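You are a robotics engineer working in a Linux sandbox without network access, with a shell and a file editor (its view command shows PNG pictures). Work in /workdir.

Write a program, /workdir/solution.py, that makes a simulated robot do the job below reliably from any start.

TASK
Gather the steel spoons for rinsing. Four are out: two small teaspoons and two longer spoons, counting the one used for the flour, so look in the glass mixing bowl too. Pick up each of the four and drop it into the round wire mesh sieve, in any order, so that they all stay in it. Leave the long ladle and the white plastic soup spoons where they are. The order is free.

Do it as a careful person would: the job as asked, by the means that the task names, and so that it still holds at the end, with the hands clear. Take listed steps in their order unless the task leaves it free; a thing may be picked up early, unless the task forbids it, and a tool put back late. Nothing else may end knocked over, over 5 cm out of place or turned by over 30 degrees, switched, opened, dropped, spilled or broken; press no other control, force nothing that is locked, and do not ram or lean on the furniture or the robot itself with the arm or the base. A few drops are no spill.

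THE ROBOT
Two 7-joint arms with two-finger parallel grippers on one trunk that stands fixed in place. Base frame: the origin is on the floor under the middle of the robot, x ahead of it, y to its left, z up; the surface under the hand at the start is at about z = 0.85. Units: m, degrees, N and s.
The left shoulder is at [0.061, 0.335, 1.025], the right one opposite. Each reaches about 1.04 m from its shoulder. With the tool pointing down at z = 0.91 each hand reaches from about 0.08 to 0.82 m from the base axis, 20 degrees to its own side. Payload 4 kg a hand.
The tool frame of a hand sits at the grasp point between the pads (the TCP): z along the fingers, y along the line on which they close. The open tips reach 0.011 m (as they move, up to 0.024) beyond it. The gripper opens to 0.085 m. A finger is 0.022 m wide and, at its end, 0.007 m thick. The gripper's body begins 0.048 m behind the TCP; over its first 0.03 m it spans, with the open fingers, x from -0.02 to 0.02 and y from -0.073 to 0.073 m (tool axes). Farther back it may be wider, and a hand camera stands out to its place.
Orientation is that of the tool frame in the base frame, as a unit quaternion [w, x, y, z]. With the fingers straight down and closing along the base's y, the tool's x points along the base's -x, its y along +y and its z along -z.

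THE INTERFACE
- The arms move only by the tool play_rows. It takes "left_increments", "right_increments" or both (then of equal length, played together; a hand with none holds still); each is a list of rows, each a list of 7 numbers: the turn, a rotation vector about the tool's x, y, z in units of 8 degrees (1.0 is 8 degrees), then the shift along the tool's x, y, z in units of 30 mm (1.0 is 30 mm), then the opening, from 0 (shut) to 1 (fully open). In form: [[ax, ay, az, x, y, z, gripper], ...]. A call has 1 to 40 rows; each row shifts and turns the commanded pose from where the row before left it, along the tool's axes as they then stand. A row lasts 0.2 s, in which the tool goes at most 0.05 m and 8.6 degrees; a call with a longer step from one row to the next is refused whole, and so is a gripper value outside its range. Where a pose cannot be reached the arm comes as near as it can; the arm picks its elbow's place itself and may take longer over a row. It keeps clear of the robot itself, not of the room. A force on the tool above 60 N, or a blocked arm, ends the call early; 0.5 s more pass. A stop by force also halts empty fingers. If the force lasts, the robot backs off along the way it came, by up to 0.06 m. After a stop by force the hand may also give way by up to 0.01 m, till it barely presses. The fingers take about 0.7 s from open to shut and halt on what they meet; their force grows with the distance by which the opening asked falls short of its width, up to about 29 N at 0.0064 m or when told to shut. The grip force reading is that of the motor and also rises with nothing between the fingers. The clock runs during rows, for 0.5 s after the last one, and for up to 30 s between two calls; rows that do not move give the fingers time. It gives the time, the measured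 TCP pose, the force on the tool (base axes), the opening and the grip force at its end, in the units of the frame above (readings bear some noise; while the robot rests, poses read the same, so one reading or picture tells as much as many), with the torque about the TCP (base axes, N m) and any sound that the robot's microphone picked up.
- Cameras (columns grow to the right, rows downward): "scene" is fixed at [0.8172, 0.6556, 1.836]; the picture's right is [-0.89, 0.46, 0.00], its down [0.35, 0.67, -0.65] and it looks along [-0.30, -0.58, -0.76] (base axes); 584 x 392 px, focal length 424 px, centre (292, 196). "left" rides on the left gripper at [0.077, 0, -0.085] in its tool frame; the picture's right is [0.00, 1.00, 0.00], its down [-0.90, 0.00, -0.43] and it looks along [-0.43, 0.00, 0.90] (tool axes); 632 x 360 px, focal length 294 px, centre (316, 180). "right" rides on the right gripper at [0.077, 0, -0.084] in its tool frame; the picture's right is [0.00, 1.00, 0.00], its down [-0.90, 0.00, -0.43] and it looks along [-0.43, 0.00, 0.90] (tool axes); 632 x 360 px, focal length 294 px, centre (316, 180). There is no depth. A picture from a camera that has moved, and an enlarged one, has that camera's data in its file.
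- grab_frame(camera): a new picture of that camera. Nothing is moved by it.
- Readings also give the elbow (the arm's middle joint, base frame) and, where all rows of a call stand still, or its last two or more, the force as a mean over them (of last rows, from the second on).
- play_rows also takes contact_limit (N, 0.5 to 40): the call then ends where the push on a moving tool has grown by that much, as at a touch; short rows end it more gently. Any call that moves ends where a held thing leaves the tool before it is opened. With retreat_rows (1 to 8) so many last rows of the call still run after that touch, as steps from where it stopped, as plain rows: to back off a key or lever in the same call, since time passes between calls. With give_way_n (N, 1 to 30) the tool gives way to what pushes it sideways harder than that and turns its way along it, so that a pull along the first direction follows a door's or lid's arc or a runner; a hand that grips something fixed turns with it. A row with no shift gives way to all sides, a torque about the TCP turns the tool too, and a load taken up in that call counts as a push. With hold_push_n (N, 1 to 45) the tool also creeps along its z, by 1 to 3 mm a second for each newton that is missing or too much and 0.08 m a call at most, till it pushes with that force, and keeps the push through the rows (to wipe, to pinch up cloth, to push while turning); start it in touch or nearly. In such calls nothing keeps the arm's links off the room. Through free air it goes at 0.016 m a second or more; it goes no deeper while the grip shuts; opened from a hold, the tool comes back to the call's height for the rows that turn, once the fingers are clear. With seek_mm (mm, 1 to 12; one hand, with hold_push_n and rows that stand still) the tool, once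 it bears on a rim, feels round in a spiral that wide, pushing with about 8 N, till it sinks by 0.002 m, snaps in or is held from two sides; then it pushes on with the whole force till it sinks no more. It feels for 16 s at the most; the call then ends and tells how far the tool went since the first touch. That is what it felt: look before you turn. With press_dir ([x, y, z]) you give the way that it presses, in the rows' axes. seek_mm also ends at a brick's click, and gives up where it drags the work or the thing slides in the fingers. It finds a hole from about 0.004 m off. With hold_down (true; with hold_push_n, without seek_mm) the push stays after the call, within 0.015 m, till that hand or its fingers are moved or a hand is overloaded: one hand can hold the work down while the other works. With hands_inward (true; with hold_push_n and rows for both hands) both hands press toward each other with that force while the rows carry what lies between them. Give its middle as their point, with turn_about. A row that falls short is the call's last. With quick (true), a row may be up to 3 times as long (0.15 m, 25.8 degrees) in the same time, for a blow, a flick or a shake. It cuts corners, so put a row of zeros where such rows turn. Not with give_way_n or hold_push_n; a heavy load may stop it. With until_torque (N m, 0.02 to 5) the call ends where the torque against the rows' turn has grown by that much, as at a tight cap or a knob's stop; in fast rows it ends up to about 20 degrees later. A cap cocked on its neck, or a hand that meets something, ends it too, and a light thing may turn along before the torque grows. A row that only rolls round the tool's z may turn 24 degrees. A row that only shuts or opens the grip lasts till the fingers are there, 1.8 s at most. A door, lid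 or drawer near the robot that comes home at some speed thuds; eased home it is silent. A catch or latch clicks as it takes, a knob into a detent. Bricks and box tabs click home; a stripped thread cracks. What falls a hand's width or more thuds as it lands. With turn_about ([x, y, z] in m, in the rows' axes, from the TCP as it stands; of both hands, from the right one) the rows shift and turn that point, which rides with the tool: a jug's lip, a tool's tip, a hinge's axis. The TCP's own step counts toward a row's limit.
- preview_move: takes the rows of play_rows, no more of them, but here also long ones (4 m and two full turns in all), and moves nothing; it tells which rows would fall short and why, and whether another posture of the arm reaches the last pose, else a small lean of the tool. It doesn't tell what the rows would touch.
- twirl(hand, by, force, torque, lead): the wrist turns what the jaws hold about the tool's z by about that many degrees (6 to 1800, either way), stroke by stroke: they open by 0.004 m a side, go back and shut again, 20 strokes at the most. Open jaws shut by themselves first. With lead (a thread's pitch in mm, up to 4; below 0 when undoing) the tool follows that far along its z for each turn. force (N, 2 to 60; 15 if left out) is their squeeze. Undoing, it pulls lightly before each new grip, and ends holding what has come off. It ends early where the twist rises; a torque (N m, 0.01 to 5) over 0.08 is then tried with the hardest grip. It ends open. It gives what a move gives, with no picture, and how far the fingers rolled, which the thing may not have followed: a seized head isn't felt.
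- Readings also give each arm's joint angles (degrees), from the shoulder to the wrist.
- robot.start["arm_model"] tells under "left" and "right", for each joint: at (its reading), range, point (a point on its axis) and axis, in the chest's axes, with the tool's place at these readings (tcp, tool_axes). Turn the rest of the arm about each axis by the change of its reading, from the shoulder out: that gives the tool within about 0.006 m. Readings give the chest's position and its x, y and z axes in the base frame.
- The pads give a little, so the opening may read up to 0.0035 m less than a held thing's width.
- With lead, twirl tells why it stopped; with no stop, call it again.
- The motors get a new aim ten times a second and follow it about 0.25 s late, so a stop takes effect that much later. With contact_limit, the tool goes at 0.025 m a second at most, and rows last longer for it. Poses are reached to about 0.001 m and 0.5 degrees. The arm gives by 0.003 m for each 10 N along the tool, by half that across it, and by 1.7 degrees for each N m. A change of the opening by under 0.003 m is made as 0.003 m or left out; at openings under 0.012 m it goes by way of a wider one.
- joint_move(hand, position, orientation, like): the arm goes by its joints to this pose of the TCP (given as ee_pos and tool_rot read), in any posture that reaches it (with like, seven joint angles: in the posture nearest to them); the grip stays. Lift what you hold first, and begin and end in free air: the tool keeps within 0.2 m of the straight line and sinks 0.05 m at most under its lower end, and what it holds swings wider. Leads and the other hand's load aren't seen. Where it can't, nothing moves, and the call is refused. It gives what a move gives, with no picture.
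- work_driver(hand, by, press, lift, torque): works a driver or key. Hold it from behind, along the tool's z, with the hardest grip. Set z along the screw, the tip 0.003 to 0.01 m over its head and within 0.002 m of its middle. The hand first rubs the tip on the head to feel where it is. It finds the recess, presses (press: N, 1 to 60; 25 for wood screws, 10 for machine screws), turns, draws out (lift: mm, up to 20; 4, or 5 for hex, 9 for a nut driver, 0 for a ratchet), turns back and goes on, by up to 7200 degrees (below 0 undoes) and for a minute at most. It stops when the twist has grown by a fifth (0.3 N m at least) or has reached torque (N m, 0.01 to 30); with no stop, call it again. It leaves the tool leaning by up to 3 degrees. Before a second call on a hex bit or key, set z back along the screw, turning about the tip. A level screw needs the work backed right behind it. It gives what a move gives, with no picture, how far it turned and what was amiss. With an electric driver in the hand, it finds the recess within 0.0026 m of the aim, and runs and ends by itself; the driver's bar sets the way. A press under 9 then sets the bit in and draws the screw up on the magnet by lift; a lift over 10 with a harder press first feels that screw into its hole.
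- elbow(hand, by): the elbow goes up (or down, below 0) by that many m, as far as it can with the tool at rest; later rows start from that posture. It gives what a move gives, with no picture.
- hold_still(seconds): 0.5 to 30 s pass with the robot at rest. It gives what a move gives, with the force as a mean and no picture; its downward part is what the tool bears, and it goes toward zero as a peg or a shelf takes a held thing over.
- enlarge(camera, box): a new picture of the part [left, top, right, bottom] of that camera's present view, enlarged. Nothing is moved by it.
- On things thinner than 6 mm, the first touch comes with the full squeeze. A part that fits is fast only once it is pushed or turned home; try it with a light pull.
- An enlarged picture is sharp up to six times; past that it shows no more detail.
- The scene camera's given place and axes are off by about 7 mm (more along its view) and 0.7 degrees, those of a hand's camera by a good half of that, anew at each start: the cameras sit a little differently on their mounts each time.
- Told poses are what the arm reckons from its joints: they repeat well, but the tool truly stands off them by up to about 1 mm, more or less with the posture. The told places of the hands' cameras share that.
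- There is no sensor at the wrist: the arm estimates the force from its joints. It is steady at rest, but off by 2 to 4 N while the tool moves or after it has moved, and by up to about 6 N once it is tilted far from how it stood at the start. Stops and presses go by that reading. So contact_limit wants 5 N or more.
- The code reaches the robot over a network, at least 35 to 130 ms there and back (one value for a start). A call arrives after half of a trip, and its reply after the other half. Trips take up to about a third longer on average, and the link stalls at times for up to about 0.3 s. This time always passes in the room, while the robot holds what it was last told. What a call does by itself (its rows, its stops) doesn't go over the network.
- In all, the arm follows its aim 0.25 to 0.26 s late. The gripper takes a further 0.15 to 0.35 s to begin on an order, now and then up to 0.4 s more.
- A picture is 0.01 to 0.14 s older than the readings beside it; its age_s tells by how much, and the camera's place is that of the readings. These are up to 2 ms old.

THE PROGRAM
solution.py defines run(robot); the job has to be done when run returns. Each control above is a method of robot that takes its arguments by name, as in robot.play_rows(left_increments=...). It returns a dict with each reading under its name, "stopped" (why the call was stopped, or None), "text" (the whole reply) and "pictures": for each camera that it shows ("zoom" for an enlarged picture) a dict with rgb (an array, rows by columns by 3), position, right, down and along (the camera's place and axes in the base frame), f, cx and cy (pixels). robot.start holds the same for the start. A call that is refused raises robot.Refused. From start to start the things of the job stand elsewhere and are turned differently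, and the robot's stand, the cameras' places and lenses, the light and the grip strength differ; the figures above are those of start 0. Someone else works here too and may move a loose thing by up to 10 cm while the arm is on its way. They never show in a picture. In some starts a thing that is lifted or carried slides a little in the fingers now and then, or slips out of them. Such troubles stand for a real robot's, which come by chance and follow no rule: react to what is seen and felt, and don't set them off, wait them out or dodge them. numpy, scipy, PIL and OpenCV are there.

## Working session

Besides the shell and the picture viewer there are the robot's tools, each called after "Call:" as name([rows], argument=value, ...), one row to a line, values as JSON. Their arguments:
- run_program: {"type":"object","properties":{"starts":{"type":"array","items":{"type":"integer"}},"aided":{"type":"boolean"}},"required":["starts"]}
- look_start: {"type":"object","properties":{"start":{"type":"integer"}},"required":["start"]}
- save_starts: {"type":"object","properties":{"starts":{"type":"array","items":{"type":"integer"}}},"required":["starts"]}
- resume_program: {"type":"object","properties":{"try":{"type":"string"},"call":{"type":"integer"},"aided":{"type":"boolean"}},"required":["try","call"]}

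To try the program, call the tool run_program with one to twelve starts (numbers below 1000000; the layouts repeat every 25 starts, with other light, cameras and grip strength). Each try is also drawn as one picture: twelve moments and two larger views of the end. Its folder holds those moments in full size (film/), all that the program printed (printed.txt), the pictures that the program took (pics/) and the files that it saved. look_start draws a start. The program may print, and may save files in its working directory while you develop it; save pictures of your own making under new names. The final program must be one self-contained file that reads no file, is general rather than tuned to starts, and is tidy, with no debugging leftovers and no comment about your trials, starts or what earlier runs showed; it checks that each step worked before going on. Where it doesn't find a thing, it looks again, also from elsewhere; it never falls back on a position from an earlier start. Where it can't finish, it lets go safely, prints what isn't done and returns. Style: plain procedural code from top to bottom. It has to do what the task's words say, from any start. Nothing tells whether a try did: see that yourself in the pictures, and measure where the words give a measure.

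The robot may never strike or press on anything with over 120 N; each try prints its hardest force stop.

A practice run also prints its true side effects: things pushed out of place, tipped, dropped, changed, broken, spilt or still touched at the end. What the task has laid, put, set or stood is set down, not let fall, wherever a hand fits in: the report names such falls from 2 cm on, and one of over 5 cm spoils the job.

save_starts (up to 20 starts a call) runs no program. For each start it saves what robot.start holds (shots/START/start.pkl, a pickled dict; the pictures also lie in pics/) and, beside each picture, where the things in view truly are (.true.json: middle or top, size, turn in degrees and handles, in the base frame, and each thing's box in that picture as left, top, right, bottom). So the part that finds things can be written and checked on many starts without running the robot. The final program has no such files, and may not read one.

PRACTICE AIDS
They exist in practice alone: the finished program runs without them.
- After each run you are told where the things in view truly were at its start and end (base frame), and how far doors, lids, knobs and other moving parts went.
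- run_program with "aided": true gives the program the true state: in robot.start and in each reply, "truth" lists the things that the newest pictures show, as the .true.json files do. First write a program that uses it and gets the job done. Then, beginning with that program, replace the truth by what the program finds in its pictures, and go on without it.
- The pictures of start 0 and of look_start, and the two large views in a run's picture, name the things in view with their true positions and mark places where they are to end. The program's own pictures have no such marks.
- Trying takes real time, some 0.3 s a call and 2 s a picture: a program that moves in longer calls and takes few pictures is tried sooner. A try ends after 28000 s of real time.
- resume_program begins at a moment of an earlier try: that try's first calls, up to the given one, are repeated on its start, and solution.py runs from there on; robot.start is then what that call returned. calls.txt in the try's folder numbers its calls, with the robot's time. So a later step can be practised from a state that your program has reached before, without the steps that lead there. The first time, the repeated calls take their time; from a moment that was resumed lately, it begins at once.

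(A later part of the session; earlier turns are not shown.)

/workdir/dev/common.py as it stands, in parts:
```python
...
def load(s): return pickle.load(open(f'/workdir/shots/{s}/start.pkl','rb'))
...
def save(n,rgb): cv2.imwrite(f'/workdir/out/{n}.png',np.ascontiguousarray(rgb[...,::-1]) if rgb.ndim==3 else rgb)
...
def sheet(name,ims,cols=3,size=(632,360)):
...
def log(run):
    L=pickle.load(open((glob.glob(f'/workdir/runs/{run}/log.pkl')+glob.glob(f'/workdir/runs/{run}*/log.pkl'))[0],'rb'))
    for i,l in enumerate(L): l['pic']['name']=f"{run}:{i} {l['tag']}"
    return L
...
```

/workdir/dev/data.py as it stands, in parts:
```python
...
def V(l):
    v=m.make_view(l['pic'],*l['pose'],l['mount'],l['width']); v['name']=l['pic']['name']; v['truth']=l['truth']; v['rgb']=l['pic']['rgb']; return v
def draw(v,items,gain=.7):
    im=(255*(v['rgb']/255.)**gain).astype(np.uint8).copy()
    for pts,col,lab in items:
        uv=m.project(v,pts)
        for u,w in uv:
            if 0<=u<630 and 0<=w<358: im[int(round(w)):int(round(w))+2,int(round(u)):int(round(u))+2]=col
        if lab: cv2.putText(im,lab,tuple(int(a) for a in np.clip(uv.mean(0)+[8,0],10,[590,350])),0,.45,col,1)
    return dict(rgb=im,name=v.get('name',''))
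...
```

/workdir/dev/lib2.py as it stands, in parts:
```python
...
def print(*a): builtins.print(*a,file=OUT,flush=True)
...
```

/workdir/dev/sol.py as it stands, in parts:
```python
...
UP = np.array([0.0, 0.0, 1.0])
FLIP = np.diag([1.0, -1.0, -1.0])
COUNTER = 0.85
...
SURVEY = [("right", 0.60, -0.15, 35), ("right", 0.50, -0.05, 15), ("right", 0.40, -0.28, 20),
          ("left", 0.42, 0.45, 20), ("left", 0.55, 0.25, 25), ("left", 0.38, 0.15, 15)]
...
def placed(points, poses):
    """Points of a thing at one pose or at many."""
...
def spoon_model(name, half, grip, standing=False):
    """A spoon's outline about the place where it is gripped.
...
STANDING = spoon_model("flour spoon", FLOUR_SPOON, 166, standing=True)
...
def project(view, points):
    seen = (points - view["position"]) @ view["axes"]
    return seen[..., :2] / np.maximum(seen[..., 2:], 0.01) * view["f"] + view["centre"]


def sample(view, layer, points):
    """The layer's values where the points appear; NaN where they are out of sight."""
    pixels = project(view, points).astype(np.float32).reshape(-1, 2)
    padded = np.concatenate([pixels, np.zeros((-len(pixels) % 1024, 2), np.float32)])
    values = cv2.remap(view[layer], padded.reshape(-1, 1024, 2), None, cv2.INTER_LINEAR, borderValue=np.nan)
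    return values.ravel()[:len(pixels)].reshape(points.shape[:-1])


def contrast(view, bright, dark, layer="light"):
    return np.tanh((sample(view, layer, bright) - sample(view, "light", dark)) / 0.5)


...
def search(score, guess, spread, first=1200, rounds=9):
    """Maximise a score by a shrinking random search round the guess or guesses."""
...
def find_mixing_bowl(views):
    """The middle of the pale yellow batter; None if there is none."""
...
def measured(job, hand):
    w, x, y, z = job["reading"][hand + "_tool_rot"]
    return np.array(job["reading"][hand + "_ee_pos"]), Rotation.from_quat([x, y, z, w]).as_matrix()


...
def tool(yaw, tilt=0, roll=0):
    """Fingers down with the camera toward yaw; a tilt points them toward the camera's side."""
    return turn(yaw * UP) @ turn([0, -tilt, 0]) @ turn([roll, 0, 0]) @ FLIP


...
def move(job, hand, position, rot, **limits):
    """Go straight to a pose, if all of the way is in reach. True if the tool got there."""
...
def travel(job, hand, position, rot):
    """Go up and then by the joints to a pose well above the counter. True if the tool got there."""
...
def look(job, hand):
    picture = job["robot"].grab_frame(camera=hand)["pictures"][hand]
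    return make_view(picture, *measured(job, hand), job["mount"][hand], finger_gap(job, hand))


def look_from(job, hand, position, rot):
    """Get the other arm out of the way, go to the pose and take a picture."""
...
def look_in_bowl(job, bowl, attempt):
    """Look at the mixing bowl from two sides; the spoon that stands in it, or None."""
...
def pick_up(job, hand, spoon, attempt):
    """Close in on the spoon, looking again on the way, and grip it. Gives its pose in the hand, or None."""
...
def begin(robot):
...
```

```bash
cd /workdir; sed -n 400,900p dev/sol.py
```

```text
    return rot


def posture(hand, position, rot):
    """Joint angles near those that reach the pose with the elbow straight up."""
    arm = wrist(hand, position, rot)
    span, way = np.linalg.norm(arm), azimuth(arm)
    shoulder, elbow = np.degrees(np.arccos(np.clip(
        [(UPPER_ARM ** 2 + span ** 2 - FOREARM ** 2) / (2 * UPPER_ARM * span),
         (span ** 2 - UPPER_ARM ** 2 - FOREARM ** 2) / (2 * UPPER_ARM * FOREARM)], -1, 1)))
    lift = np.degrees(np.arccos(arm[2] / span)) - shoulder
    bend = 180 - lift - elbow - np.degrees(np.arcsin(rot[:, 2] @ heading(way)))
    twist = np.clip(-SIDE[hand] * wrap(yaw_and_lean(rot)[0] - way), -174, 174)
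    return [float(angle) for angle in (-SIDE[hand] * way, lift, 0, elbow, 0, bend, twist)]


def rows_to(job, hand, position, rot):
    """A straight way to the pose, turning in the sense that keeps the last joint in its range."""
    start, start_rot = job["aim"][hand]
    (yaw, lean), (end_yaw, end_lean) = yaw_and_lean(start_rot), yaw_and_lean(rot)
    swing = wrap(azimuth(wrist(hand, position, rot)) - azimuth(wrist(hand, start, start_rot)))
    spin = wrap(end_yaw - yaw)
    if abs(spin) > 20 and abs(job["reading"][hand + "_joint angles"][6] - SIDE[hand] * (spin - swing)) > 190:
        spin -= 360 * np.sign(spin)
    count = int(max(1, np.ceil(np.linalg.norm(position - start) / 0.04),
                    np.ceil((abs(spin) + np.linalg.norm(end_lean - lean)) / 8)))
    rows, now = [], start_rot
    for share in np.arange(1, count + 1) / count:
        then = turn(lean + (end_lean - lean) * share) @ tool(yaw + spin * share)
        twist = Rotation.from_matrix(now.T @ then).as_rotvec(degrees=True) / 8
        shift = now.T @ (position - start) / count / 0.03
        rows.append([*twist.tolist(), *shift.tolist(), job["opening"][hand]])
        now = then
    return rows


def arrived(job, hand, position, rot):
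    here, here_rot = measured(job, hand)
    there = (not job["reading"]["stopped"] and np.linalg.norm(here - position) < 0.005
             and Rotation.from_matrix(here_rot.T @ rot).magnitude() < np.radians(2.5))
    job["aim"][hand] = (position, rot) if there else (here, here_rot)
    return there


def move(job, hand, position, rot, **limits):
    """Go straight to a pose, if all of the way is in reach. True if the tool got there."""
    rot = within_reach(hand, position, rot)
    rows = rows_to(job, hand, position, rot)
    for first in range(0, len(rows), 40):
        part = {hand + "_increments": rows[first:first + 40]}
        try:
            if "short" in job["robot"].preview_move(**part)["text"]:
                return False if first == 0 else arrived(job, hand, position, rot)
            job["reading"] = job["robot"].play_rows(**part, **limits)
        except job["robot"].Refused:
            break
        if job["reading"]["stopped"]:
            break
    return arrived(job, hand, position, rot)


def set_fingers(job, hand, opening):
    if opening != job["opening"][hand]:
        job["opening"][hand] = opening
        job["reading"] = job["robot"].play_rows(**{hand + "_increments": [[0, 0, 0, 0, 0, 0, opening]]})


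def rise(job, hand, height=TRAVEL_HEIGHT):
    position, rot = job["aim"][hand]
    return position[2] > height - 0.005 or move(job, hand, np.array([*position[:2], height]), rot)


def travel(job, hand, position, rot):
    """Go up and then by the joints to a pose well above the counter. True if the tool got there."""
    if not (rise(job, hand) or rise(job, hand)):
        return False
    rot = within_reach(hand, position, rot)
    x, y, z, w = Rotation.from_matrix(rot).as_quat().tolist()
    try:
        job["reading"] = job["robot"].joint_move(hand=hand, position=position.tolist(), orientation=[w, x, y, z],
                                                 like=posture(hand, position, rot))
    except job["robot"].Refused:
        return move(job, hand, position, rot)
    return arrived(job, hand, position, rot)


def park(job, hand):
    place = np.array([0.25, 0.75 * SIDE[hand], 1.15])
    if apart(job["aim"][hand][0], place) > 0.02:
        travel(job, hand, place, tool(60 * SIDE[hand]))


def look(job, hand):
    picture = job["robot"].grab_frame(camera=hand)["pictures"][hand]
    return make_view(picture, *measured(job, hand), job["mount"][hand], finger_gap(job, hand))


def look_from(job, hand, position, rot):
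    """Get the other arm out of the way, go to the pose and take a picture."""
    park(job, "left" if hand == "right" else "right")
    travel(job, hand, position, rot)
    if not holding(job, hand):
        set_fingers(job, hand, 1.0)
    return look(job, hand)


def clearance(position, rot, points):
    """How near the gripper at this pose comes to the points."""
    seen = (points - position) @ rot
    x, y, z = seen.T
    gaps = np.max([abs(x) - np.interp(z, HULL[:, 0], HULL[:, 1]), abs(y) - np.interp(z, HULL[:, 0], HULL[:, 2]),
                   z - FINGER_TIP], 0)
    return min(gaps.min(), *((abs(seen - middle) - half).max(1).min() for middle, half in FITTINGS))


def hand_for(place):
    return "left" if place[1] > -0.06 else "right"


# ---------------------------------------------------------------- looking round

def survey(job, shift):
    return [look_from(job, hand, np.array([x + shift[0], y + shift[1], COUNTER + 0.35]), tool(0, tilt))
            for hand, x, y, tilt in SURVEY]


def outside_sieve(job, spoons, least):
    return distinct([s for s in spoons if s["mark"] > least and apart(s["pose"], job["sieve"]) > 0.07])


def look_over(job, pose, attempt):
    """Look closely at where a spoon was seen; the lying spoon nearest to that place, or None."""
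    offset = 0.02 * heading(pose[3]) + 0.04 * heading(pose[3] + 90) * (-1) ** attempt
    view = look_from(job, hand_for(pose), np.array([*(pose[:3] + offset)[:2], TRAVEL_HEIGHT]), tool(pose[3], 10))
    found = [s for s in outside_sieve(job, spot_lying(view), 0.65) if apart(s["pose"], pose) < 0.13]
    return min(found, key=lambda s: apart(s["pose"], pose) - 0.3 * s["mark"], default=None)


def look_in_bowl(job, bowl, attempt):
    """Look at the mixing bowl from two sides; the spoon that stands in it, or None."""
    hand = hand_for(bowl)
    way = azimuth(bowl - SHOULDER[hand])
    views = []
    for side in (1, -1):
        place = bowl - (0.16 + 0.02 * attempt) * heading(way) + 0.08 * side * heading(way + 90)
        views.append(look_from(job, hand, np.array([*place[:2], COUNTER + 0.29]), tool(way, 32)))
    bowl = find_mixing_bowl(views)
    spoon = None if bowl is None else spot_standing(views, bowl)
    return spoon if spoon and spoon["mark"] > 0.5 else None


def follow_sieve(job, view):
    """Correct the sieve's pose from a close view; False if it is no longer about there."""
    pose, rim, _ = fit_sieve([view], job["sieve"], [0.008, 0.008, 0, 3, 0])
    if rim > 0.45:
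        job["sieve"] = pose
    return rim > 0.45


def refind_sieve(job, hand):
    """Look for the sieve from high above where it last stood, and then from beside that."""
    way, views = azimuth(job["sieve"][:3] - SHOULDER[hand]), []
    for shift in ((0.02, 0), (0.04, 0.1), (0.04, -0.1), (0.12, 0)):
        views.append(look_from(job, hand, np.array([*(job["sieve"][:2] + shift), COUNTER + 0.35]), tool(way, 10)))
        pose = find_sieve(views) if len(views) > 1 else None
        if pose is not None:
            job["sieve"] = pose
            return True
    return False


# ---------------------------------------------------------------- picking up

def grip_pose(hand, spoon, shift, tilt, roll):
    """The tool's pose with the finger tips just past the handle, but clear of the counter."""
    model, pose = spoon["model"], spoon["pose"]
    point = placed(np.array([[shift, 0, np.interp(shift, model["spine"][:, 0], model["spine"][:, 2])]]), pose)[0]
    rot = within_reach(hand, point + 0.014 * UP, tool(pose[3] + 180 * model["standing"], tilt, roll))
    lowest = point[2] + 0.01 * rot[2, 2] - 0.011 * abs(rot[2, 0]) - 0.018 * abs(rot[2, 1])
    short = max(0.0, COUNTER + 0.0015 - lowest) / -rot[2, 2]
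    return point - (FINGER_TIP - 0.01 + short) * rot[:, 2], rot


def choose_grip(job, hand, spoon, attempt):
    """Where along the handle to grip and how to lean: as upright as the sieve beside it allows."""
    if spoon["model"]["standing"]:
        return 0.0, 10, 0
    sieve, wanted = placed(SIEVE_BODY, job["sieve"]), (0.0, -0.012, 0.006)[attempt % 3]

    def cost(grip):
        shift, tilt, roll = grip
        tight = max(0.0, 0.008 - clearance(*grip_pose(hand, spoon, *grip), sieve))
        return 1000 * tight + abs(shift - wanted) / 0.02 + abs(tilt + 2) / 20 + abs(roll) / 8

    return min(itertools.product((0.0, -0.012, -0.02, 0.006), range(-25, 26, 5), range(-20, 21, 5)), key=cost)


def refit(spoon, view):
    """Refine a spoon with a nearer view; None if it does not show there any more."""
    model = spoon["model"]
    both = fit_spoon(spoon["views"] + [view], model, spoon["pose"], [0.005, 0.005, 0.008, 3, 5])
    pose, flat = both["pose"], COUNTER + model["height"]
    if abs(pose[2] - flat) < 0.007 and abs(pose[4]) < 7:
        pose = np.array([*pose[:2], flat, pose[3], 0])
    last = fit_spoon([view], model, pose, [0.004, 0.004, 0, 2, 0], first=600)
    return dict(last, views=both["views"]) if last["mark"] > 0.5 else None


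def pick_up(job, hand, spoon, attempt):
    """Close in on the spoon, looking again on the way, and grip it. Gives its pose in the hand, or None."""
    grip = choose_grip(job, hand, spoon, attempt)
    position, rot = grip_pose(hand, spoon, *grip)
    if apart(job["aim"][hand][0], position) > 0.08 or abs(wrap(azimuth(rot[:, 0]) - azimuth(job["aim"][hand][1][:, 0]))) > 40:
        if not travel(job, hand, np.array([*position[:2], max(TRAVEL_HEIGHT, position[2] + 0.15)]), rot):
            return None
    set_fingers(job, hand, 0.45 if spoon["model"]["standing"] else 0.27)
    for distance in (0.1, 0.03):
        if not move(job, hand, position - distance * rot[:, 2], rot):
            return None
        spoon = refit(spoon, look(job, hand))
        if spoon is None:
            return None
        position, rot = grip_pose(hand, spoon, *grip)
    move(job, hand, position, rot, contact_limit=8)
    if np.linalg.norm(measured(job, hand)[0] - position) > 0.004:
        return None
    set_fingers(job, hand, 0.0)
    if not 0.001 < finger_gap(job, hand) < 0.023:
        set_fingers(job, hand, 0.3)
        return None
    origin, ahead = (placed(np.array([[0, 0, 0], [1, 0, 0]]), spoon["pose"]) - position) @ rot @ FLIP
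    ahead = ahead - origin
    return np.array([origin[0], 0, origin[2], 180 * (ahead[0] < 0), np.degrees(np.arctan2(ahead[2], abs(ahead[0])))])


def lift(job, hand, model, held):
    """Lift till all of the spoon is above the things on the counter. Gives its pose in the hand, or None."""
    position, rot = job["aim"][hand]
    if not move(job, hand, position - 0.02 * rot[:, 2] + 0.035 * UP, rot):
        return None
    for _ in range(2):
        held = fit_in_hand(job, hand, look(job, hand), model, held)
        position, rot = job["aim"][hand]
        if model["standing"]:
            rot = tool(yaw_and_lean(rot)[0], 25)
        hanging = (placed(model["spine"], held) @ FLIP @ rot.T)[:, 2].min()
        if position[2] + hanging > CARRY_HEIGHT - 0.01:
            break
        if not move(job, hand, np.array([*position[:2], CARRY_HEIGHT - hanging]), rot):
            return None
    return held if holding(job, hand) else None


# ---------------------------------------------------------------- dropping in

def drop_pose(job, hand, model, held, yaw):
    """The tool's pose with the spoon sloping into the sieve, its tip a little past the middle."""
    tip = placed(model["spine"][:1], held)[0]
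    droop = np.degrees(np.arctan2(held[2] - tip[2], abs(held[0] - tip[0])))
    rot = tool(yaw, np.clip(droop - 35 if model["standing"] else 35 - droop, 0, 40))
    target = job["sieve"][:3] + 0.03 * heading(yaw + held[3] + 180) - 0.038 * UP
    rot = within_reach(hand, target - rot @ FLIP @ tip, rot)
    position = target - rot @ FLIP @ tip
    sieve = placed(SIEVE_BODY, job["sieve"])
    for _ in range(6):
        if clearance(position, rot, sieve) < 0.004:
            position = position + 0.005 * UP
    return position, rot


def choose_drop(job, hand, model, held):
    """A direction that is easy for the arm and away from the handles already in the sieve."""
    way = azimuth(job["sieve"][:3] - SHOULDER[hand])

    def cost(offset):
        position, rot = drop_pose(job, hand, model, held, way + offset)
        room = min([abs(wrap(way + offset + held[3] - handle)) for handle in job["handles"]] + [45])
        cramped = max(0.0, 0.14 - np.linalg.norm(wrist(hand, position, rot)[:2]))
        return abs(offset + 30 * (not job["handles"])) / 60 - room / 20 + 30 * cramped + 5 * abs(rot[2, 1])

    return way + min(range(-90, 91, 15), key=cost)


def lower_into_sieve(job, hand, model, held):
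    """Bring the spoon down into the sieve, checking at each stage where the sieve and the spoon are."""
    yaw = choose_drop(job, hand, model, held)
    for above in (0.115, 0.065, 0.0):
        position, rot = drop_pose(job, hand, model, held, yaw)
        there = move(job, hand, position + above * UP, rot)
        if not there and above > 0.1 and holding(job, hand):
            there = travel(job, hand, position + 0.16 * UP, rot) and move(job, hand, position + above * UP, rot)
        if not there or not holding(job, hand):
            return False
        view = look(job, hand)
        if not follow_sieve(job, view):
            return False
        if above:
            held[:] = fit_in_hand(job, hand, view, model, held)
    job["handles"].append(yaw + held[3])
    return True


def drop_in(job, hand, model, held):
    """Let the spoon go inside the sieve, finding the sieve anew if it has been moved."""
    for _ in range(3):
        if lower_into_sieve(job, hand, model, held):
            set_fingers(job, hand, 0.35)
            return finger_gap(job, hand) > 0.025 and rise(job, hand, TRAVEL_HEIGHT + 0.03)
        if not holding(job, hand) or not rise(job, hand, TRAVEL_HEIGHT + 0.06) or not refind_sieve(job, hand):
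            break
    return False


def put_back(job, hand, position, rot):
    """Set a spoon that cannot be delivered down where it was taken from."""
    if travel(job, hand, position + 0.2 * UP, rot) and move(job, hand, position + 0.06 * UP, rot):
        move(job, hand, position + 0.001 * UP, rot, contact_limit=8)
    set_fingers(job, hand, 0.35)


def fetch(job, spoon, attempt):
    """Take one spoon to the sieve. True if it was let go in there."""
    hand, model = spoon["hand"], spoon["model"]
    held = pick_up(job, hand, spoon, attempt)
    done = False
    if held is not None:
        taken_at = job["aim"][hand]
        held = lift(job, hand, model, held)
        done = held is not None and drop_in(job, hand, model, held)
        if holding(job, hand):
            put_back(job, hand, *taken_at)
    else:
        position, rot = job["aim"][hand]
        move(job, hand, position - 0.04 * rot[:, 2], rot)
    rise(job, hand)
    job["dropped"] += done
    return done


# ---------------------------------------------------------------- the job

def begin(robot):
    job = dict(robot=robot, reading=robot.start, aim={}, opening={}, mount={}, sieve=None, handles=[], dropped=0)
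    for hand in SIDE:
        job["aim"][hand] = measured(job, hand)
        job["opening"][hand] = 1.0
        job["mount"][hand] = camera_mount(robot.start["pictures"][hand], *measured(job, hand))
    return job


def work_on(job, look_closely, place):
    """Fetch the spoon at a place, in up to three attempts. True if a spoon was seen there."""
    for attempt in range(3):
        spoon = look_closely(job, place, attempt)
        if spoon is None:
            return attempt > 0
        if fetch(job, dict(spoon, hand=hand_for(place)), attempt):
            break
    return True


def run(robot):
    job = begin(robot)
    doubt, clear = 0, False
    for shift in SURVEY_SHIFTS:
        views = survey(job, shift)
        job["sieve"] = find_sieve(views)
        if job["sieve"] is None:
            continue
        sightings = outside_sieve(job, [s for view in views for s in spot_lying(view)], 0.55 if doubt else 0.72)[:6]
        sightings.sort(key=lambda s: (s["mark"] < 0.72, s["model"]["name"] != "teaspoon"))
        seen = [work_on(job, look_over, spoon["pose"]) for spoon in sightings]
        bowl = find_mixing_bowl(views)
        if bowl is not None and job["dropped"] < SPOON_COUNT:
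            seen.append(work_on(job, look_in_bowl, bowl))
        clear = not any(seen)
        doubt += clear
        if clear and (job["dropped"] >= SPOON_COUNT or doubt == 3):
            break
    for hand in SIDE:
        rise(job, hand)
    if job["sieve"] is None:
        print("Not done: the sieve was not found.")
    elif job["dropped"] < SPOON_COUNT:
        print(f"Not done: only {job['dropped']} of the {SPOON_COUNT} spoons were dropped into the sieve.")
    elif not clear:
        print("Not done: a steel spoon may still lie outside the sieve.")
    else:
        print("All four spoons were dropped into the sieve, and none is left outside it.")
```

```bash
cd /workdir; cat dev/common.py dev/data.py dev/build.sh dev/debug.py dev/t18.py
```

```text
import pickle, json, numpy as np, cv2
def load(s): return pickle.load(open(f'/workdir/shots/{s}/start.pkl','rb'))
def truth(s):
    out={}
    for c in ('scene','left','right'):
        for t in json.load(open(f'/workdir/shots/{s}/pics/000_{c}.true.json'))['things']:
            out[(t['name'],tuple(t['centre']))]=t
    return list(out.values())
def save(n,rgb): cv2.imwrite(f'/workdir/out/{n}.png',np.ascontiguousarray(rgb[...,::-1]) if rgb.ndim==3 else rgb)
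def ray(p,u,v):
    d=np.array(p['along'])+np.array(p['right'])*(u-p['cx'])/p['f']+np.array(p['down'])*(v-p['cy'])/p['f']
    return np.array(p['position']),d/np.linalg.norm(d)
def tri(rays):
    A=np.zeros((3,3));b=np.zeros(3)
    for o,d in rays:
        M=np.eye(3)-np.outer(d,d);A+=M;b+=M@o
    x=np.linalg.solve(A,b)
    return x,[float(np.linalg.norm(np.cross(x-o,d))) for o,d in rays]
import glob, os
def pic(path):
    p=json.load(open(path[:-4]+'.json')); p={k:(np.array(v) if isinstance(v,list) else v) for k,v in p.items()}
    p['rgb']=cv2.imread(path)[...,::-1].copy(); p['name']=path; return p
def pics(run,pat='*'): return [pic(f) for f in sorted(glob.glob(f'/workdir/runs/{run}*/pics/{pat}.png'))]
def sheet(name,ims,cols=3,size=(632,360)):
    out=[]
    for im in ims:
        if isinstance(im,dict):
            lab=os.path.basename(im.get('name','')); im=im['rgb']
        else: lab=''
        if im.ndim==2: im=np.dstack([im]*3)
        k=min(size[0]/im.shape[1],size[1]/im.shape[0])
        if abs(k-1)>1e-3: im=cv2.resize(im,(int(im.shape[1]*k),int(im.shape[0]*k)),interpolation=cv2.INTER_AREA)
        c=np.zeros((size[1],size[0],3),np.uint8); c[:im.shape[0],:im.shape[1]]=im
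        cv2.putText(c,lab,(3,12),0,0.45,(255,255,0),1); out.append(c)
    while len(out)%cols: out.append(out[0]*0)
    save(name,np.vstack([np.hstack(out[i:i+cols]) for i in range(0,len(out),cols)]))
def proj(p,X):
    d=np.asarray(X,float)-p['position']; z=d@p['along']
    return np.stack([p['cx']+p['f']*(d@p['right'])/z,p['cy']+p['f']*(d@p['down'])/z],-1)
def named(run): return {os.path.basename(p['name'])[:-4]:p for p in pics(run)}
def log(run):
    L=pickle.load(open((glob.glob(f'/workdir/runs/{run}/log.pkl')+glob.glob(f'/workdir/runs/{run}*/log.pkl'))[0],'rb'))
    for i,l in enumerate(L): l['pic']['name']=f"{run}:{i} {l['tag']}"
    return L
from scipy.spatial.transform import Rotation as Rot
def tcp(d,h):
    w,x,y,z=d[h+'_tool_rot']; return np.array(d[h+'_ee_pos']),Rot.from_quat([x,y,z,w]).as_matrix()
import sys; sys.path.insert(0,'/workdir/dev')
from common import *
import sol as m, time
from sol import wrap
RUNS=[os.path.basename(d) for d in sorted(glob.glob('/workdir/runs/008_*'))]
def V(l):
    v=m.make_view(l['pic'],*l['pose'],l['mount'],l['width']); v['name']=l['pic']['name']; v['truth']=l['truth']; v['rgb']=l['pic']['rgb']; return v
def draw(v,items,gain=.7):
    im=(255*(v['rgb']/255.)**gain).astype(np.uint8).copy()
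    for pts,col,lab in items:
        uv=m.project(v,pts)
        for u,w in uv:
            if 0<=u<630 and 0<=w<358: im[int(round(w)):int(round(w))+2,int(round(u)):int(round(u))+2]=col
        if lab: cv2.putText(im,lab,tuple(int(a) for a in np.clip(uv.mean(0)+[8,0],10,[590,350])),0,.45,col,1)
    return dict(rgb=im,name=v.get('name',''))
def tpose(t):
    if t['name']=='sieve': return np.r_[(np.array(t['centre'])-.062*m.heading(t['yaw']))[:2],.93,t['yaw'],-6.5]
    if t['name']=='steel tablespoon':
        if t['centre'][2]>.88: return np.r_[np.array(t['centre'])+[-.0545,-.0255,.0455],205,42]
        return np.r_[(np.array(t['centre'])+.007*m.heading(t['yaw']))[:2],.864,t['yaw'],0]
    M=m.LYING[t['name']=='spoon']; return np.r_[(np.array(t['centre'])-(.008 if t['name']=='teaspoon' else .0095)*m.heading(t['yaw']))[:2],.85+M['height'],t['yaw']+180,0]
def tmodel(t): return {'teaspoon':m.LYING[0],'spoon':m.LYING[1],'steel tablespoon':m.STANDING if t['centre'][2]>.88 else m.LYING[2]}[t['name']]
SP=('teaspoon','spoon','steel tablespoon')
def r2(x): return round(float(x),2)
cd /workdir; cat dev/sol.py dev/debug.py > solution.py; python -m py_compile solution.py && echo built


# ======== debug wrapper (development only)
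import pickle as _pk, time as _tm
_OUT=open('trace.txt','w'); _LOG=[]; _TAG=['']
def _p(*a): print(*a,file=_OUT,flush=True)
def _f(x):
    if isinstance(x,dict) and 'model' in x: return f"<{x['model']['name']}{'S' if x['model']['standing'] else ''} {_f(x['pose'])} {x['mark']:.2f}>"
    if isinstance(x,np.ndarray): return '['+' '.join(f'{v:.4f}' if abs(v)<2 and i<3 else f'{v:.1f}' for i,v in enumerate(x.ravel()[:7]))+']'
    if isinstance(x,(list,tuple)): return '('+', '.join(_f(v) for v in x[:8])+')'
    if isinstance(x,(float,np.floating)): return f'{x:.3f}'
    if isinstance(x,dict): return '{}'
    return str(x)
def _wrap(name,tag=False,show=True):
    fn=globals()[name]
    def w(*a,**k):
        if tag: _TAG.append(name); _p('>',name)
        try: r=fn(*a,**k)
        finally:
            if tag: _TAG.pop()
        if show: _p('  =',name,_f(r))
        return r
    globals()[name]=w
for _n in ('survey','look_over','look_in_bowl','refind_sieve','pick_up','lift','lower_into_sieve','put_back'): _wrap(_n,True,_n!='survey')
for _n in ('camera_mount','find_sieve','find_mixing_bowl','spot_standing','outside_sieve','choose_grip','choose_drop','refit','fit_in_hand','fetch'): _wrap(_n)
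def _mv(name):
    fn=globals()[name]
    def w(job,hand,*a,**k):
        r=fn(job,hand,*a,**k); d=job['reading']
        bad=r is not None and not r
        _p('   ',hand[0],name,_f(a[0]),(round(yaw_and_lean(a[1])[0]) if len(a)>1 else ''),'w',d[hand+'_gripper_width'],'t',d['clock'],d.get('heard','') or '',
           f"FAIL at {_f(measured(job,hand)[0])} {d['stopped']} {np.round(d[hand+'_joint angles']).astype(int).tolist()} {d[hand+'_contact_force']}" if bad else '')
        return r
    globals()[name]=w
for _n in ('move','travel','set_fingers'): _mv(_n)
def look(job,hand):
    r=job['robot'].grab_frame(camera=hand); pic=r['pictures'][hand]; T=r.get('truth',[])
    _LOG.append(dict(tag=_TAG[-1],hand=hand,pic=pic,truth=T,pose=measured(job,hand),width=finger_gap(job,hand),mount=job['mount'][hand]))
    _p('    look',len(_LOG)-1,*([f"{t['name'][:3]}{t['centre']}{t['yaw']:.0f}/{t['tilt']}" for t in T if t['name'] in ('teaspoon','spoon','steel tablespoon','sieve')] if _TAG[-1]!='survey' else []))
    return make_view(pic,*measured(job,hand),job['mount'][hand],finger_gap(job,hand))
_fs=follow_sieve
def follow_sieve(job,view):
    p,rim,_=fit_sieve([view],job['sieve'],[.008,.008,0,3,0]); r=_fs(job,view); _p('  = follow',_f(p),f'{rim:.2f}','' if r else 'FAIL'); return r
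_run=run
def run(robot):
    try: _run(robot)
    finally: _pk.dump(_LOG,open('log.pkl','wb'))
from data import *
D=[]
for run in RUNS:
    if run.endswith('24'): continue
    L=log(run); i=[i for i,l in enumerate(L) if l['tag']=='near flour'][0]
    vs=[V(L[j]) for j in (i-3,i-2,i-1,i)]; tp=tpose([t for t in vs[0]['truth'] if t['name']=='steel tablespoon'][0])
    sp=m.fit_spoon(vs,m.STANDING,tp,[.004,.004,.004,3,5]); sp=m.refit(dict(sp,views=vs[:3]),vs[3])
    p,R=L[i]['pose']; p=p+.035*R[:,2]
    o,a=(m.placed(np.array([[0,0,0],[1,0,0]]),sp['pose'])-p)@R@m.FLIP; a=a-o
    held=np.array([o[0],0,o[2],180,np.degrees(np.arctan2(a[2],abs(a[0])))])
    l=L[i+2]; v=V(l); v=dict(v,position=m.FLIP@l['mount'],axes=m.FLIP@l['pose'][1].T@v['axes'])
    tl=[[t['tilt'] for t in L[j]['truth'] if t['name']=='steel tablespoon'][0] for j in (i,i+1)]
    print(run,sp['pose'][2:].round(4),held.round(4),tl); D.append((v,held,vs))
pickle.dump(D,open('/tmp/held.pkl','wb'))
ims=[draw(v,[(m.placed(m.STANDING['whole'][0],h),(255,0,0),'')]) for v,h,_ in D[:3]]+[draw(vs[k],[(m.placed(m.STANDING['whole'][0],m.fit_spoon(vs,m.STANDING,tpose([t for t in vs[0]['truth'] if t['name']=='steel tablespoon'][0]),[.004,.004,.004,3,5])['pose']),(255,0,0),'')]) for _,_,vs in D[:3] for k in (2,)]
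for im in ims: im['rgb']=cv2.resize(im['rgb'][:330,216:416],None,fx=1.4,fy=1.4)
sheet('a',ims,6,(280,462))
```

```bash
cd /workdir; cat > dev/x1.py <<'EOF'

def run(robot):
    job = begin(robot)
    views = [look_from(job, hand, np.array([x, y, COUNTER + 0.35]), tool(0, tilt)) for hand, x, y, tilt in SURVEY[:3]]
    bowl = find_mixing_bowl(views)
    job["sieve"] = np.array([0.3, 0.3, 0.93, 0, -6.5])
    spoon = look_in_bowl(job, bowl, 0)
    held = pick_up(job, "right", spoon, 0)
    print("held", held)
    look(job, "right")
    position, rot = job["aim"]["right"]
    move(job, "right", position - 0.02 * rot[:, 2] + 0.035 * UP, rot)
    look(job, "right")
    move(job, "right", position + 0.15 * UP, rot)
    look(job, "right")
    move(job, "right", np.array([0.5, -0.1, 1.12]), tool(0, 25))
    look(job, "right")
    for y, x, z, tilt in ((0.13, 0.56, 1.12, 90), (0.1, 0.56, 1.2, 70), (0.1, 0.62, 1.14, 80)):
        travel(job, "left", np.array([x, y, z]), tool(-90, tilt))
        look(job, "left")
        _LOG[-1]["other"] = measured(job, "right")
    _pk.dump(_LOG, open("log.pkl", "wb"))
EOF
cat dev/sol.py dev/debug.py dev/x1.py > solution.py
```

```text
(no output)
```

Call:
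run_program(starts=[2], aided=true)

```text
start 2: the program ran to its end; ended at 53 s after 37 calls; force stops 0; side effects: mixing spoon is still touched; picture: runs/010_start2/film.png
truly, at the start (base frame, m): teaspoon middle [0.44, 0.17, 0.857], turned 0.0 degrees; sieve middle [0.43, -0.05, 0.896], turned -90.0 degrees; teaspoon middle [0.63, 0.11, 0.857], turned 0.0 degrees; spoon middle [0.433, 0.358, 0.859], turned -140.0 degrees; steel tablespoon middle [0.868, -0.217, 0.905], turned -152.0 degrees; ladle middle [0.6, -0.15, 0.894], turned -86.0 degrees; chopped coriander bowl middle [0.705, -0.14, 0.868], turned -90.0 degrees; chopped green chilli bowl middle [0.695, -0.045, 0.868], turned -90.0 degrees; chopped onion bowl middle [0.7, 0.05, 0.868], turned -90.0 degrees; kitchen scale tare button middle [0.582, 0.45, 0.869], slid to -0.0 (shut 0.0, open 0.002); measuring jug middle [0.715, -0.365, 0.922], turned -125.0 degrees; spice box lid middle [0.645, 0.26, 0.857], turned -90.0 degrees
truly, at the end (base frame, m): teaspoon middle [0.44, 0.17, 0.857], turned 0.0 degrees; sieve middle [0.43, -0.05, 0.896], turned -90.0 degrees; teaspoon middle [0.63, 0.11, 0.857], turned 0.0 degrees; spoon middle [0.433, 0.358, 0.859], turned -140.0 degrees; steel tablespoon middle [0.575, -0.101, 1.075], turned -179.0 degrees; ladle middle [0.6, -0.15, 0.894], turned -86.0 degrees; chopped onion bowl middle [0.7, 0.05, 0.868], turned -90.0 degrees; chopped green chilli bowl middle [0.695, -0.045, 0.868], turned -90.0 degrees; spice box lid middle [0.645, 0.26, 0.857], turned -90.0 degrees; chopped coriander bowl middle [0.705, -0.14, 0.868], turned -90.0 degrees; coriander powder cup middle [0.822, 0.213, 0.868], turned -90.0 degrees; cumin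 seed cup middle [0.803, 0.274, 0.868], turned -90.0 degrees; soup spoon middle [0.885, 0.05, 0.869], turned 104.0 degrees; split urad dal cup middle [0.884, 0.199, 0.868], turned -90.0 degrees; measuring jug middle [0.715, -0.365, 0.922], turned -125.0 degrees; salt cup middle [0.865, 0.26, 0.868], turned -90.0 degrees
truly, parts that move: kitchen scale tare button slides from 0 (shut) to 2 (open) mm: -0 at the start, -0 to -0 on the way, -0 at the end
held [ 2.59197669e-17  0.00000000e+00 -1.40000000e-02  1.80000000e+02
  5.82934373e+01]
```

```bash
cd /workdir/dev; cat > t19.py <<'EOF'
from data import *
L=log('010_start2')
print([(i,l['tag']) for i,l in enumerate(L)])
sheet('a',[l['pic'] for l in L[-7:]][1:],3)
EOF
python t19.py; tail -12 ../runs/010_start2/trace.txt | cut -c1-200
```

```text
[(0, ''), (1, ''), (2, ''), (3, 'look_in_bowl'), (4, 'look_in_bowl'), (5, 'pick_up'), (6, 'pick_up'), (7, ''), (8, ''), (9, ''), (10, ''), (11, ''), (12, ''), (13, '')]
    r move [0.8026 -0.2466 1.0157] 27 w 0.0168 t 38.4  
    look 8 tea[0.44, 0.17, 0.857]0/0 sie[0.43, -0.05, 0.896]-90/0 tea[0.63, 0.11, 0.857]0/0 spo[0.433, 0.358, 0.859]-140/0 ste[0.865, -0.22, 0.961]-153/19
    r move [0.8079 -0.2448 1.1115] 27 w 0.0168 t 39.8  
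    look 9 tea[0.44, 0.17, 0.857]0/0 sie[0.43, -0.05, 0.896]-90/0 tea[0.63, 0.11, 0.857]0/0 spo[0.433, 0.358, 0.859]-140/0 ste[0.879, -0.218, 1.067]-154/14
    r move [0.5000 -0.1000 1.1200] 0 w 0.0168 t 42.6  
    look 10 tea[0.44, 0.17, 0.857]0/0 sie[0.43, -0.05, 0.896]-90/0 tea[0.63, 0.11, 0.857]0/0 spo[0.433, 0.358, 0.859]-140/0 ste[0.575, -0.101, 1.075]-178/11
    l travel [0.5600 0.1300 1.1200] -90 w 0.0853 t 49.4  
    look 11 tea[0.44, 0.17, 0.857]0/0 sie[0.43, -0.05, 0.896]-90/0 tea[0.63, 0.11, 0.857]0/0 spo[0.433, 0.358, 0.859]-140/0 ste[0.575, -0.101, 1.075]-178/11
    l travel [0.5600 0.1000 1.2000] -90 w 0.0853 t 51.6  
    look 12 tea[0.44, 0.17, 0.857]0/0 sie[0.43, -0.05, 0.896]-90/0 tea[0.63, 0.11, 0.857]0/0 spo[0.433, 0.358, 0.859]-140/0 ste[0.575, -0.101, 1.075]-179/11
    l travel [0.6200 0.1000 1.1400] -90 w 0.0853 t 53.2  
    look 13 tea[0.44, 0.17, 0.857]0/0 sie[0.43, -0.05, 0.896]-90/0 tea[0.63, 0.11, 0.857]0/0 spo[0.433, 0.358, 0.859]-140/0 ste[0.575, -0.101, 1.075]-179/11
```

View /workdir/out/a.png

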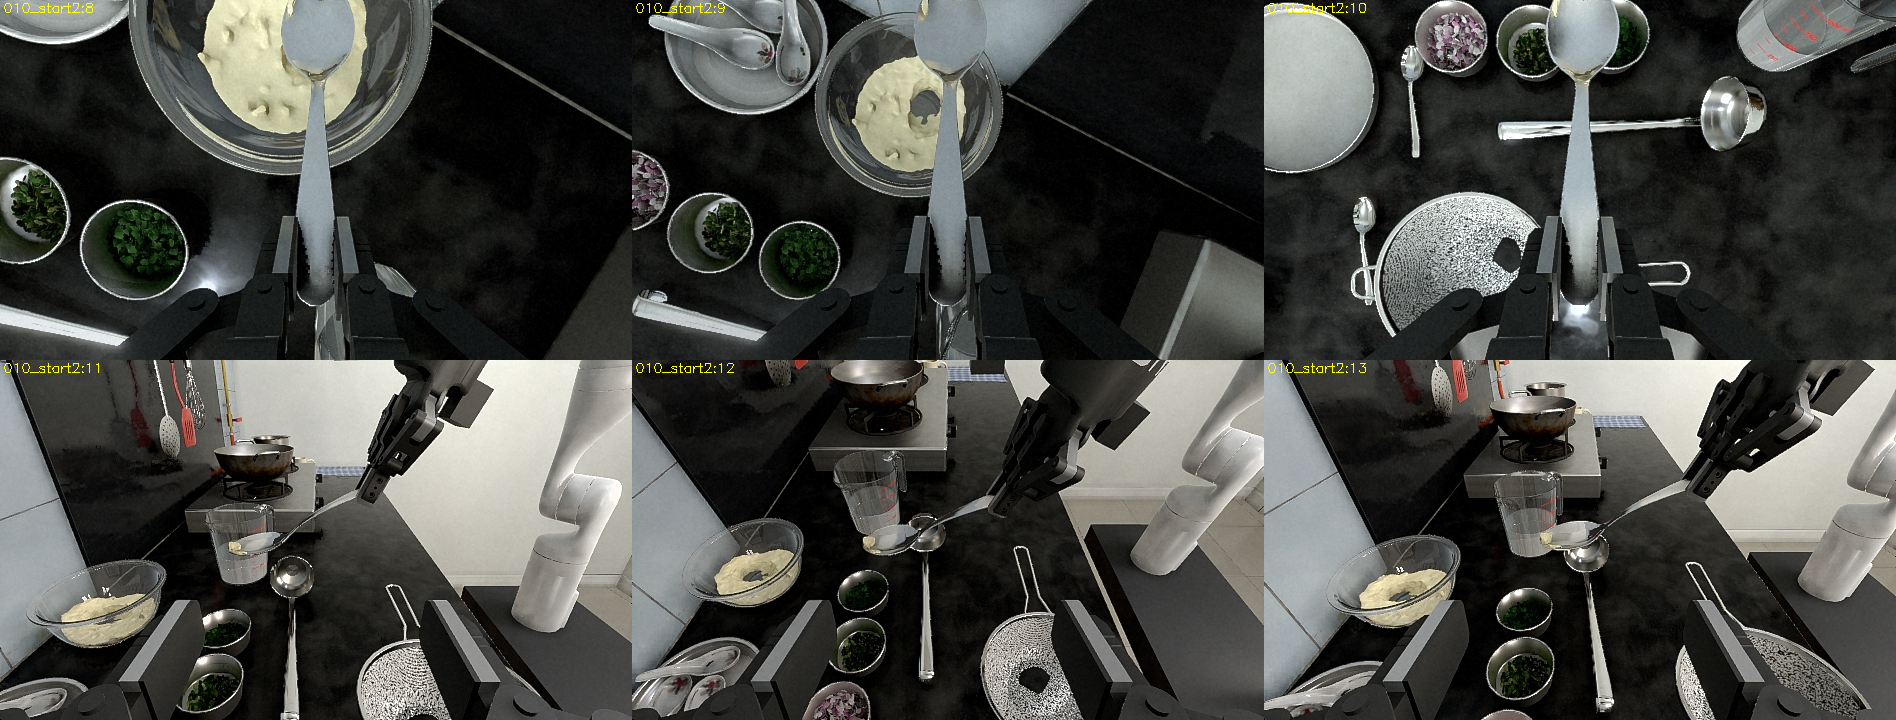

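```bash
cd /workdir/dev; cat > t19.py <<'EOF'
from data import *
L=log('010_start2')
ims=[]
held=np.array([0,0,-0.014,180,58.3])
for l in (L[11],L[13]):
    v=V(l); p,R=l['other']
    # grid in upright tool axes
    k=4000
    xs=np.arange(-0.04,0.2,1/k); zs=np.arange(0.03,-0.17,-1/k)
    X,Z=np.meshgrid(xs,zs); P=np.stack([X,0*X,Z],-1)@m.FLIP@R.T+p
    uv=m.project(v,P).astype(np.float32)
    im=cv2.remap(v['rgb'],uv,None,cv2.INTER_CUBIC).copy()
    for x in np.arange(-0.04,0.2,0.02): cv2.line(im,(int((x+.04)*k),0),(int((x+.04)*k),15),(255,255,0)); cv2.putText(im,f'{x*1000:.0f}',(int((x+.04)*k),28),0,.45,(255,255,0))
    for z in np.arange(0.02,-0.17,-0.02): cv2.line(im,(0,int((.03-z)*k)),(15,int((.03-z)*k)),(255,255,0)); cv2.putText(im,f'{z*1000:.0f}',(17,int((.03-z)*k)),0,.45,(255,255,0))
    for q in m.placed(m.STANDING['spine'],held): cv2.circle(im,(int((q[0]+.04)*k),int((.03-q[2])*k)),2,(255,0,0),-1)
    ims.append(im)
    print(((v['position']-p)@R@m.FLIP).round(3))
save('a',np.hstack(ims))
EOF
python t19.py
```

```text
[0.086 0.309 0.045]
[0.154 0.265 0.049]
```

View /workdir/out/a.png

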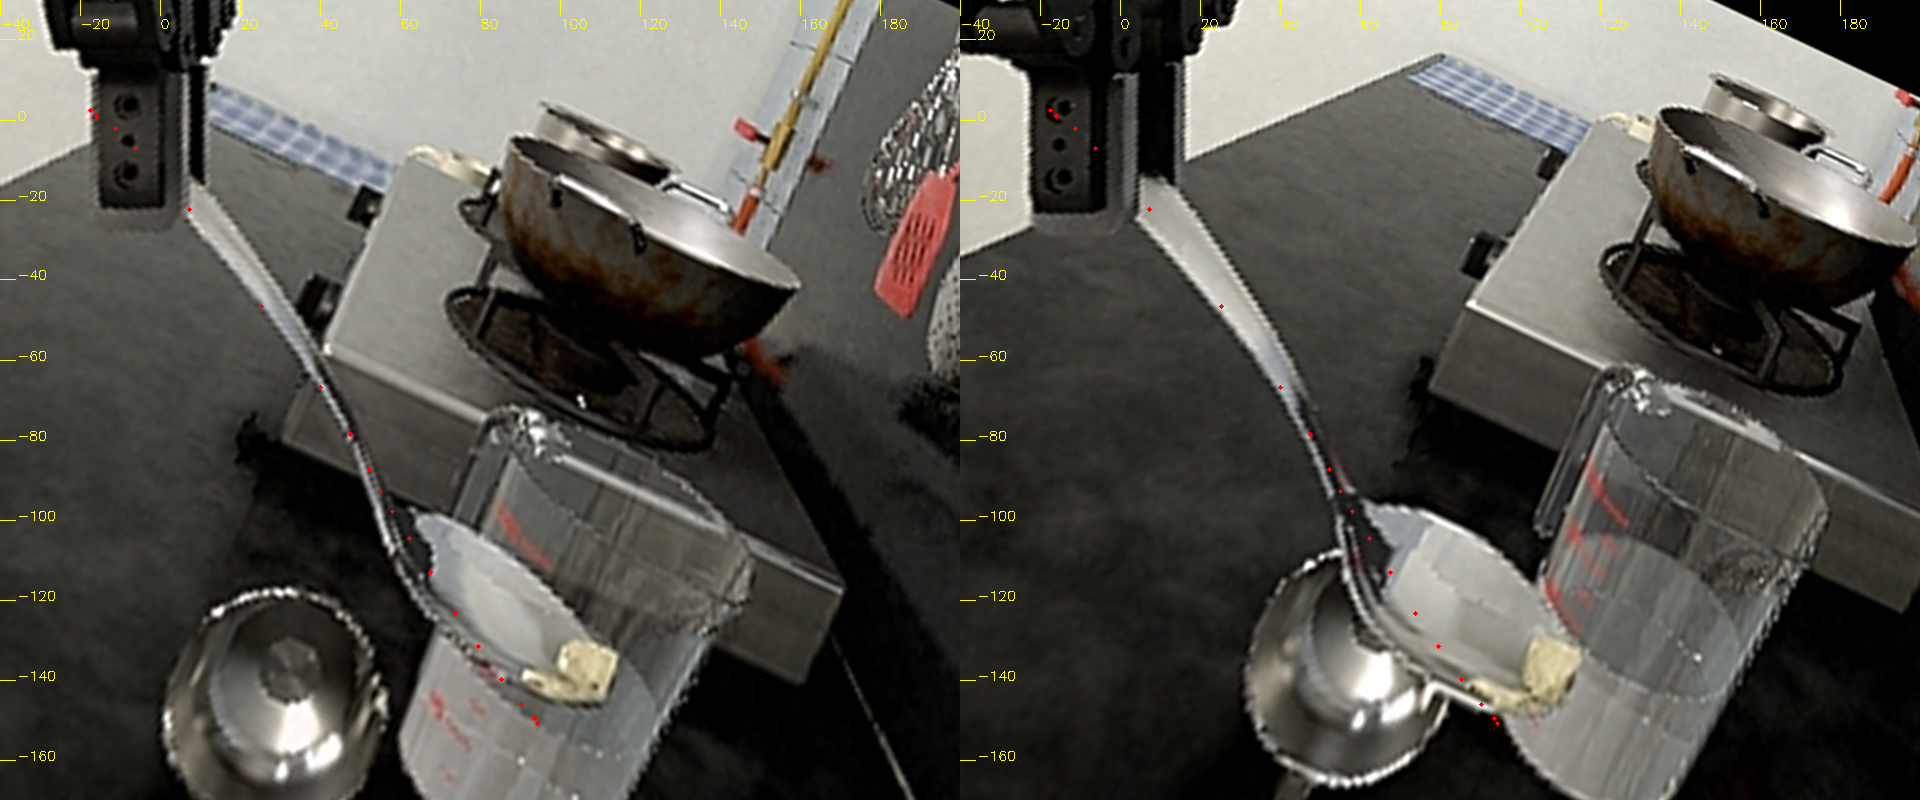

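```bash
cd /workdir/dev; cat > t20.py <<'EOF'
from data import *
L=log('008_start24')
ims=[]
for i,l in enumerate(L):
    t=[t for t in l['truth'] if t['name']=='steel tablespoon']
    if t and t[0]['centre'][2]<.88:
        print(i,l['tag'],l['hand'],{k:v for k,v in t[0].items() if k!='name'})
L=log('010_start2'); print([t for t in L[3]['truth'] if t['name']=='steel tablespoon'])
EOF
python t20.py
```

```text
33 lost right {'centre': [0.516, -0.307, 0.86], 'size': [0.19, 0.046, 0.057], 'yaw': 45.0, 'tilt': 21, 'foot_top_z': [0.799, 0.921]}
34 lost right {'centre': [0.517, -0.308, 0.86], 'size': [0.19, 0.046, 0.057], 'yaw': 47.0, 'tilt': 22, 'foot_top_z': [0.797, 0.923]}
35 bowl right {'centre': [0.517, -0.308, 0.86], 'size': [0.19, 0.046, 0.057], 'yaw': 47.0, 'tilt': 22, 'foot_top_z': [0.797, 0.923]}
36 bowl right {'centre': [0.517, -0.308, 0.86], 'size': [0.19, 0.046, 0.057], 'yaw': 47.0, 'tilt': 22, 'foot_top_z': [0.797, 0.923]}
37 end right {'centre': [0.517, -0.308, 0.86], 'size': [0.19, 0.046, 0.057], 'yaw': 47.0, 'tilt': 22, 'foot_top_z': [0.797, 0.923]}
[{'name': 'steel tablespoon', 'centre': [0.868, -0.217, 0.905], 'size': [0.19, 0.046, 0.057], 'yaw': -152.0, 'tilt': 20, 'foot_top_z': [0.845, 0.965]}]
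```

```bash
cd /workdir/dev; cat > t21.py <<'EOF'
from data import *
from scipy.optimize import minimize
D=pickle.load(open('/tmp/held.pkl','rb'))
L=log('010_start2')
l=L[10]; v=V(l); v=dict(v,position=m.FLIP@l['mount'],axes=m.FLIP@l['pose'][1].T@v['axes'])
side=[]
for l in L[11:14]:
    w=V(l); p,R=l['other']; side.append(dict(w,position=m.FLIP@R.T@(w['position']-p),axes=m.FLIP@R.T@w['axes']))
H=np.array([(0,0,28),(1.5,5,27.4),(6,11,25.5),(13,16.5,22.5),(22,20.5,19),(31,21.5,15.3),(41,20,11.3),(50,15.5,8),(57,9.5,6),(63,5,5),(70,3.3,5),(84,3.2,7),(102,4.2,9),(127,6.5,10),(157,8.9,7.5),(177,9.4,4.5),(184,8.4,3),(189,4.5,1.8),(191,0,1.5)],float)
def model(H): return m.spoon_model('flour spoon',H,168,standing=True)
M=model(H)
def marks(view,M,poses):
    edge,out=M['whole']; free=edge[:,0]<-0.03; edge,out=edge[free],out[free]
    rim,inside,outside=(m.placed(edge+o*out,poses) for o in (-0.0002,-0.0008,0.0007))
    b=np.fmax(m.contrast(view,rim,outside),m.contrast(view,inside,outside))
    y=np.tanh((m.sample(view,'yellow',outside)-m.sample(view,'yellow',inside))/0.15)
    k=np.maximum(b,y); return np.nansum(k,-1)/np.maximum(np.isfinite(k).sum(-1),.7*len(edge))
h0=np.array([0,0,-0.014,180,56.5])
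h=m.search(lambda P:marks(v,M,P),h0,[.002,.0015,.002,2,3]); print(h.round(4),marks(v,M,h))
ims=[draw(x,[(m.placed(M['whole'][0],h),(255,0,0),'')]) for x in [v]+side]
ims[0]['rgb']=cv2.resize(ims[0]['rgb'][:330,216:416],None,fx=2,fy=2)
for im,x in zip(ims[1:],side):
    big=cv2.resize(x['rgb'][100:220,200:400],None,fx=4,fy=4,interpolation=cv2.INTER_CUBIC)
    for q in m.project(x,m.placed(M['whole'][0],h))[::2]: cv2.circle(big,(int((q[0]+.5-200)*4),int((q[1]+.5-100)*4)),1,(255,0,0),-1)
    im['rgb']=big
sheet('a',ims,2,(800,560))
EOF
python t21.py
```

```text
[-1.300000e-03  8.000000e-04 -1.110000e-02  1.770899e+02  5.495620e+01] 0.6901971597587113
```

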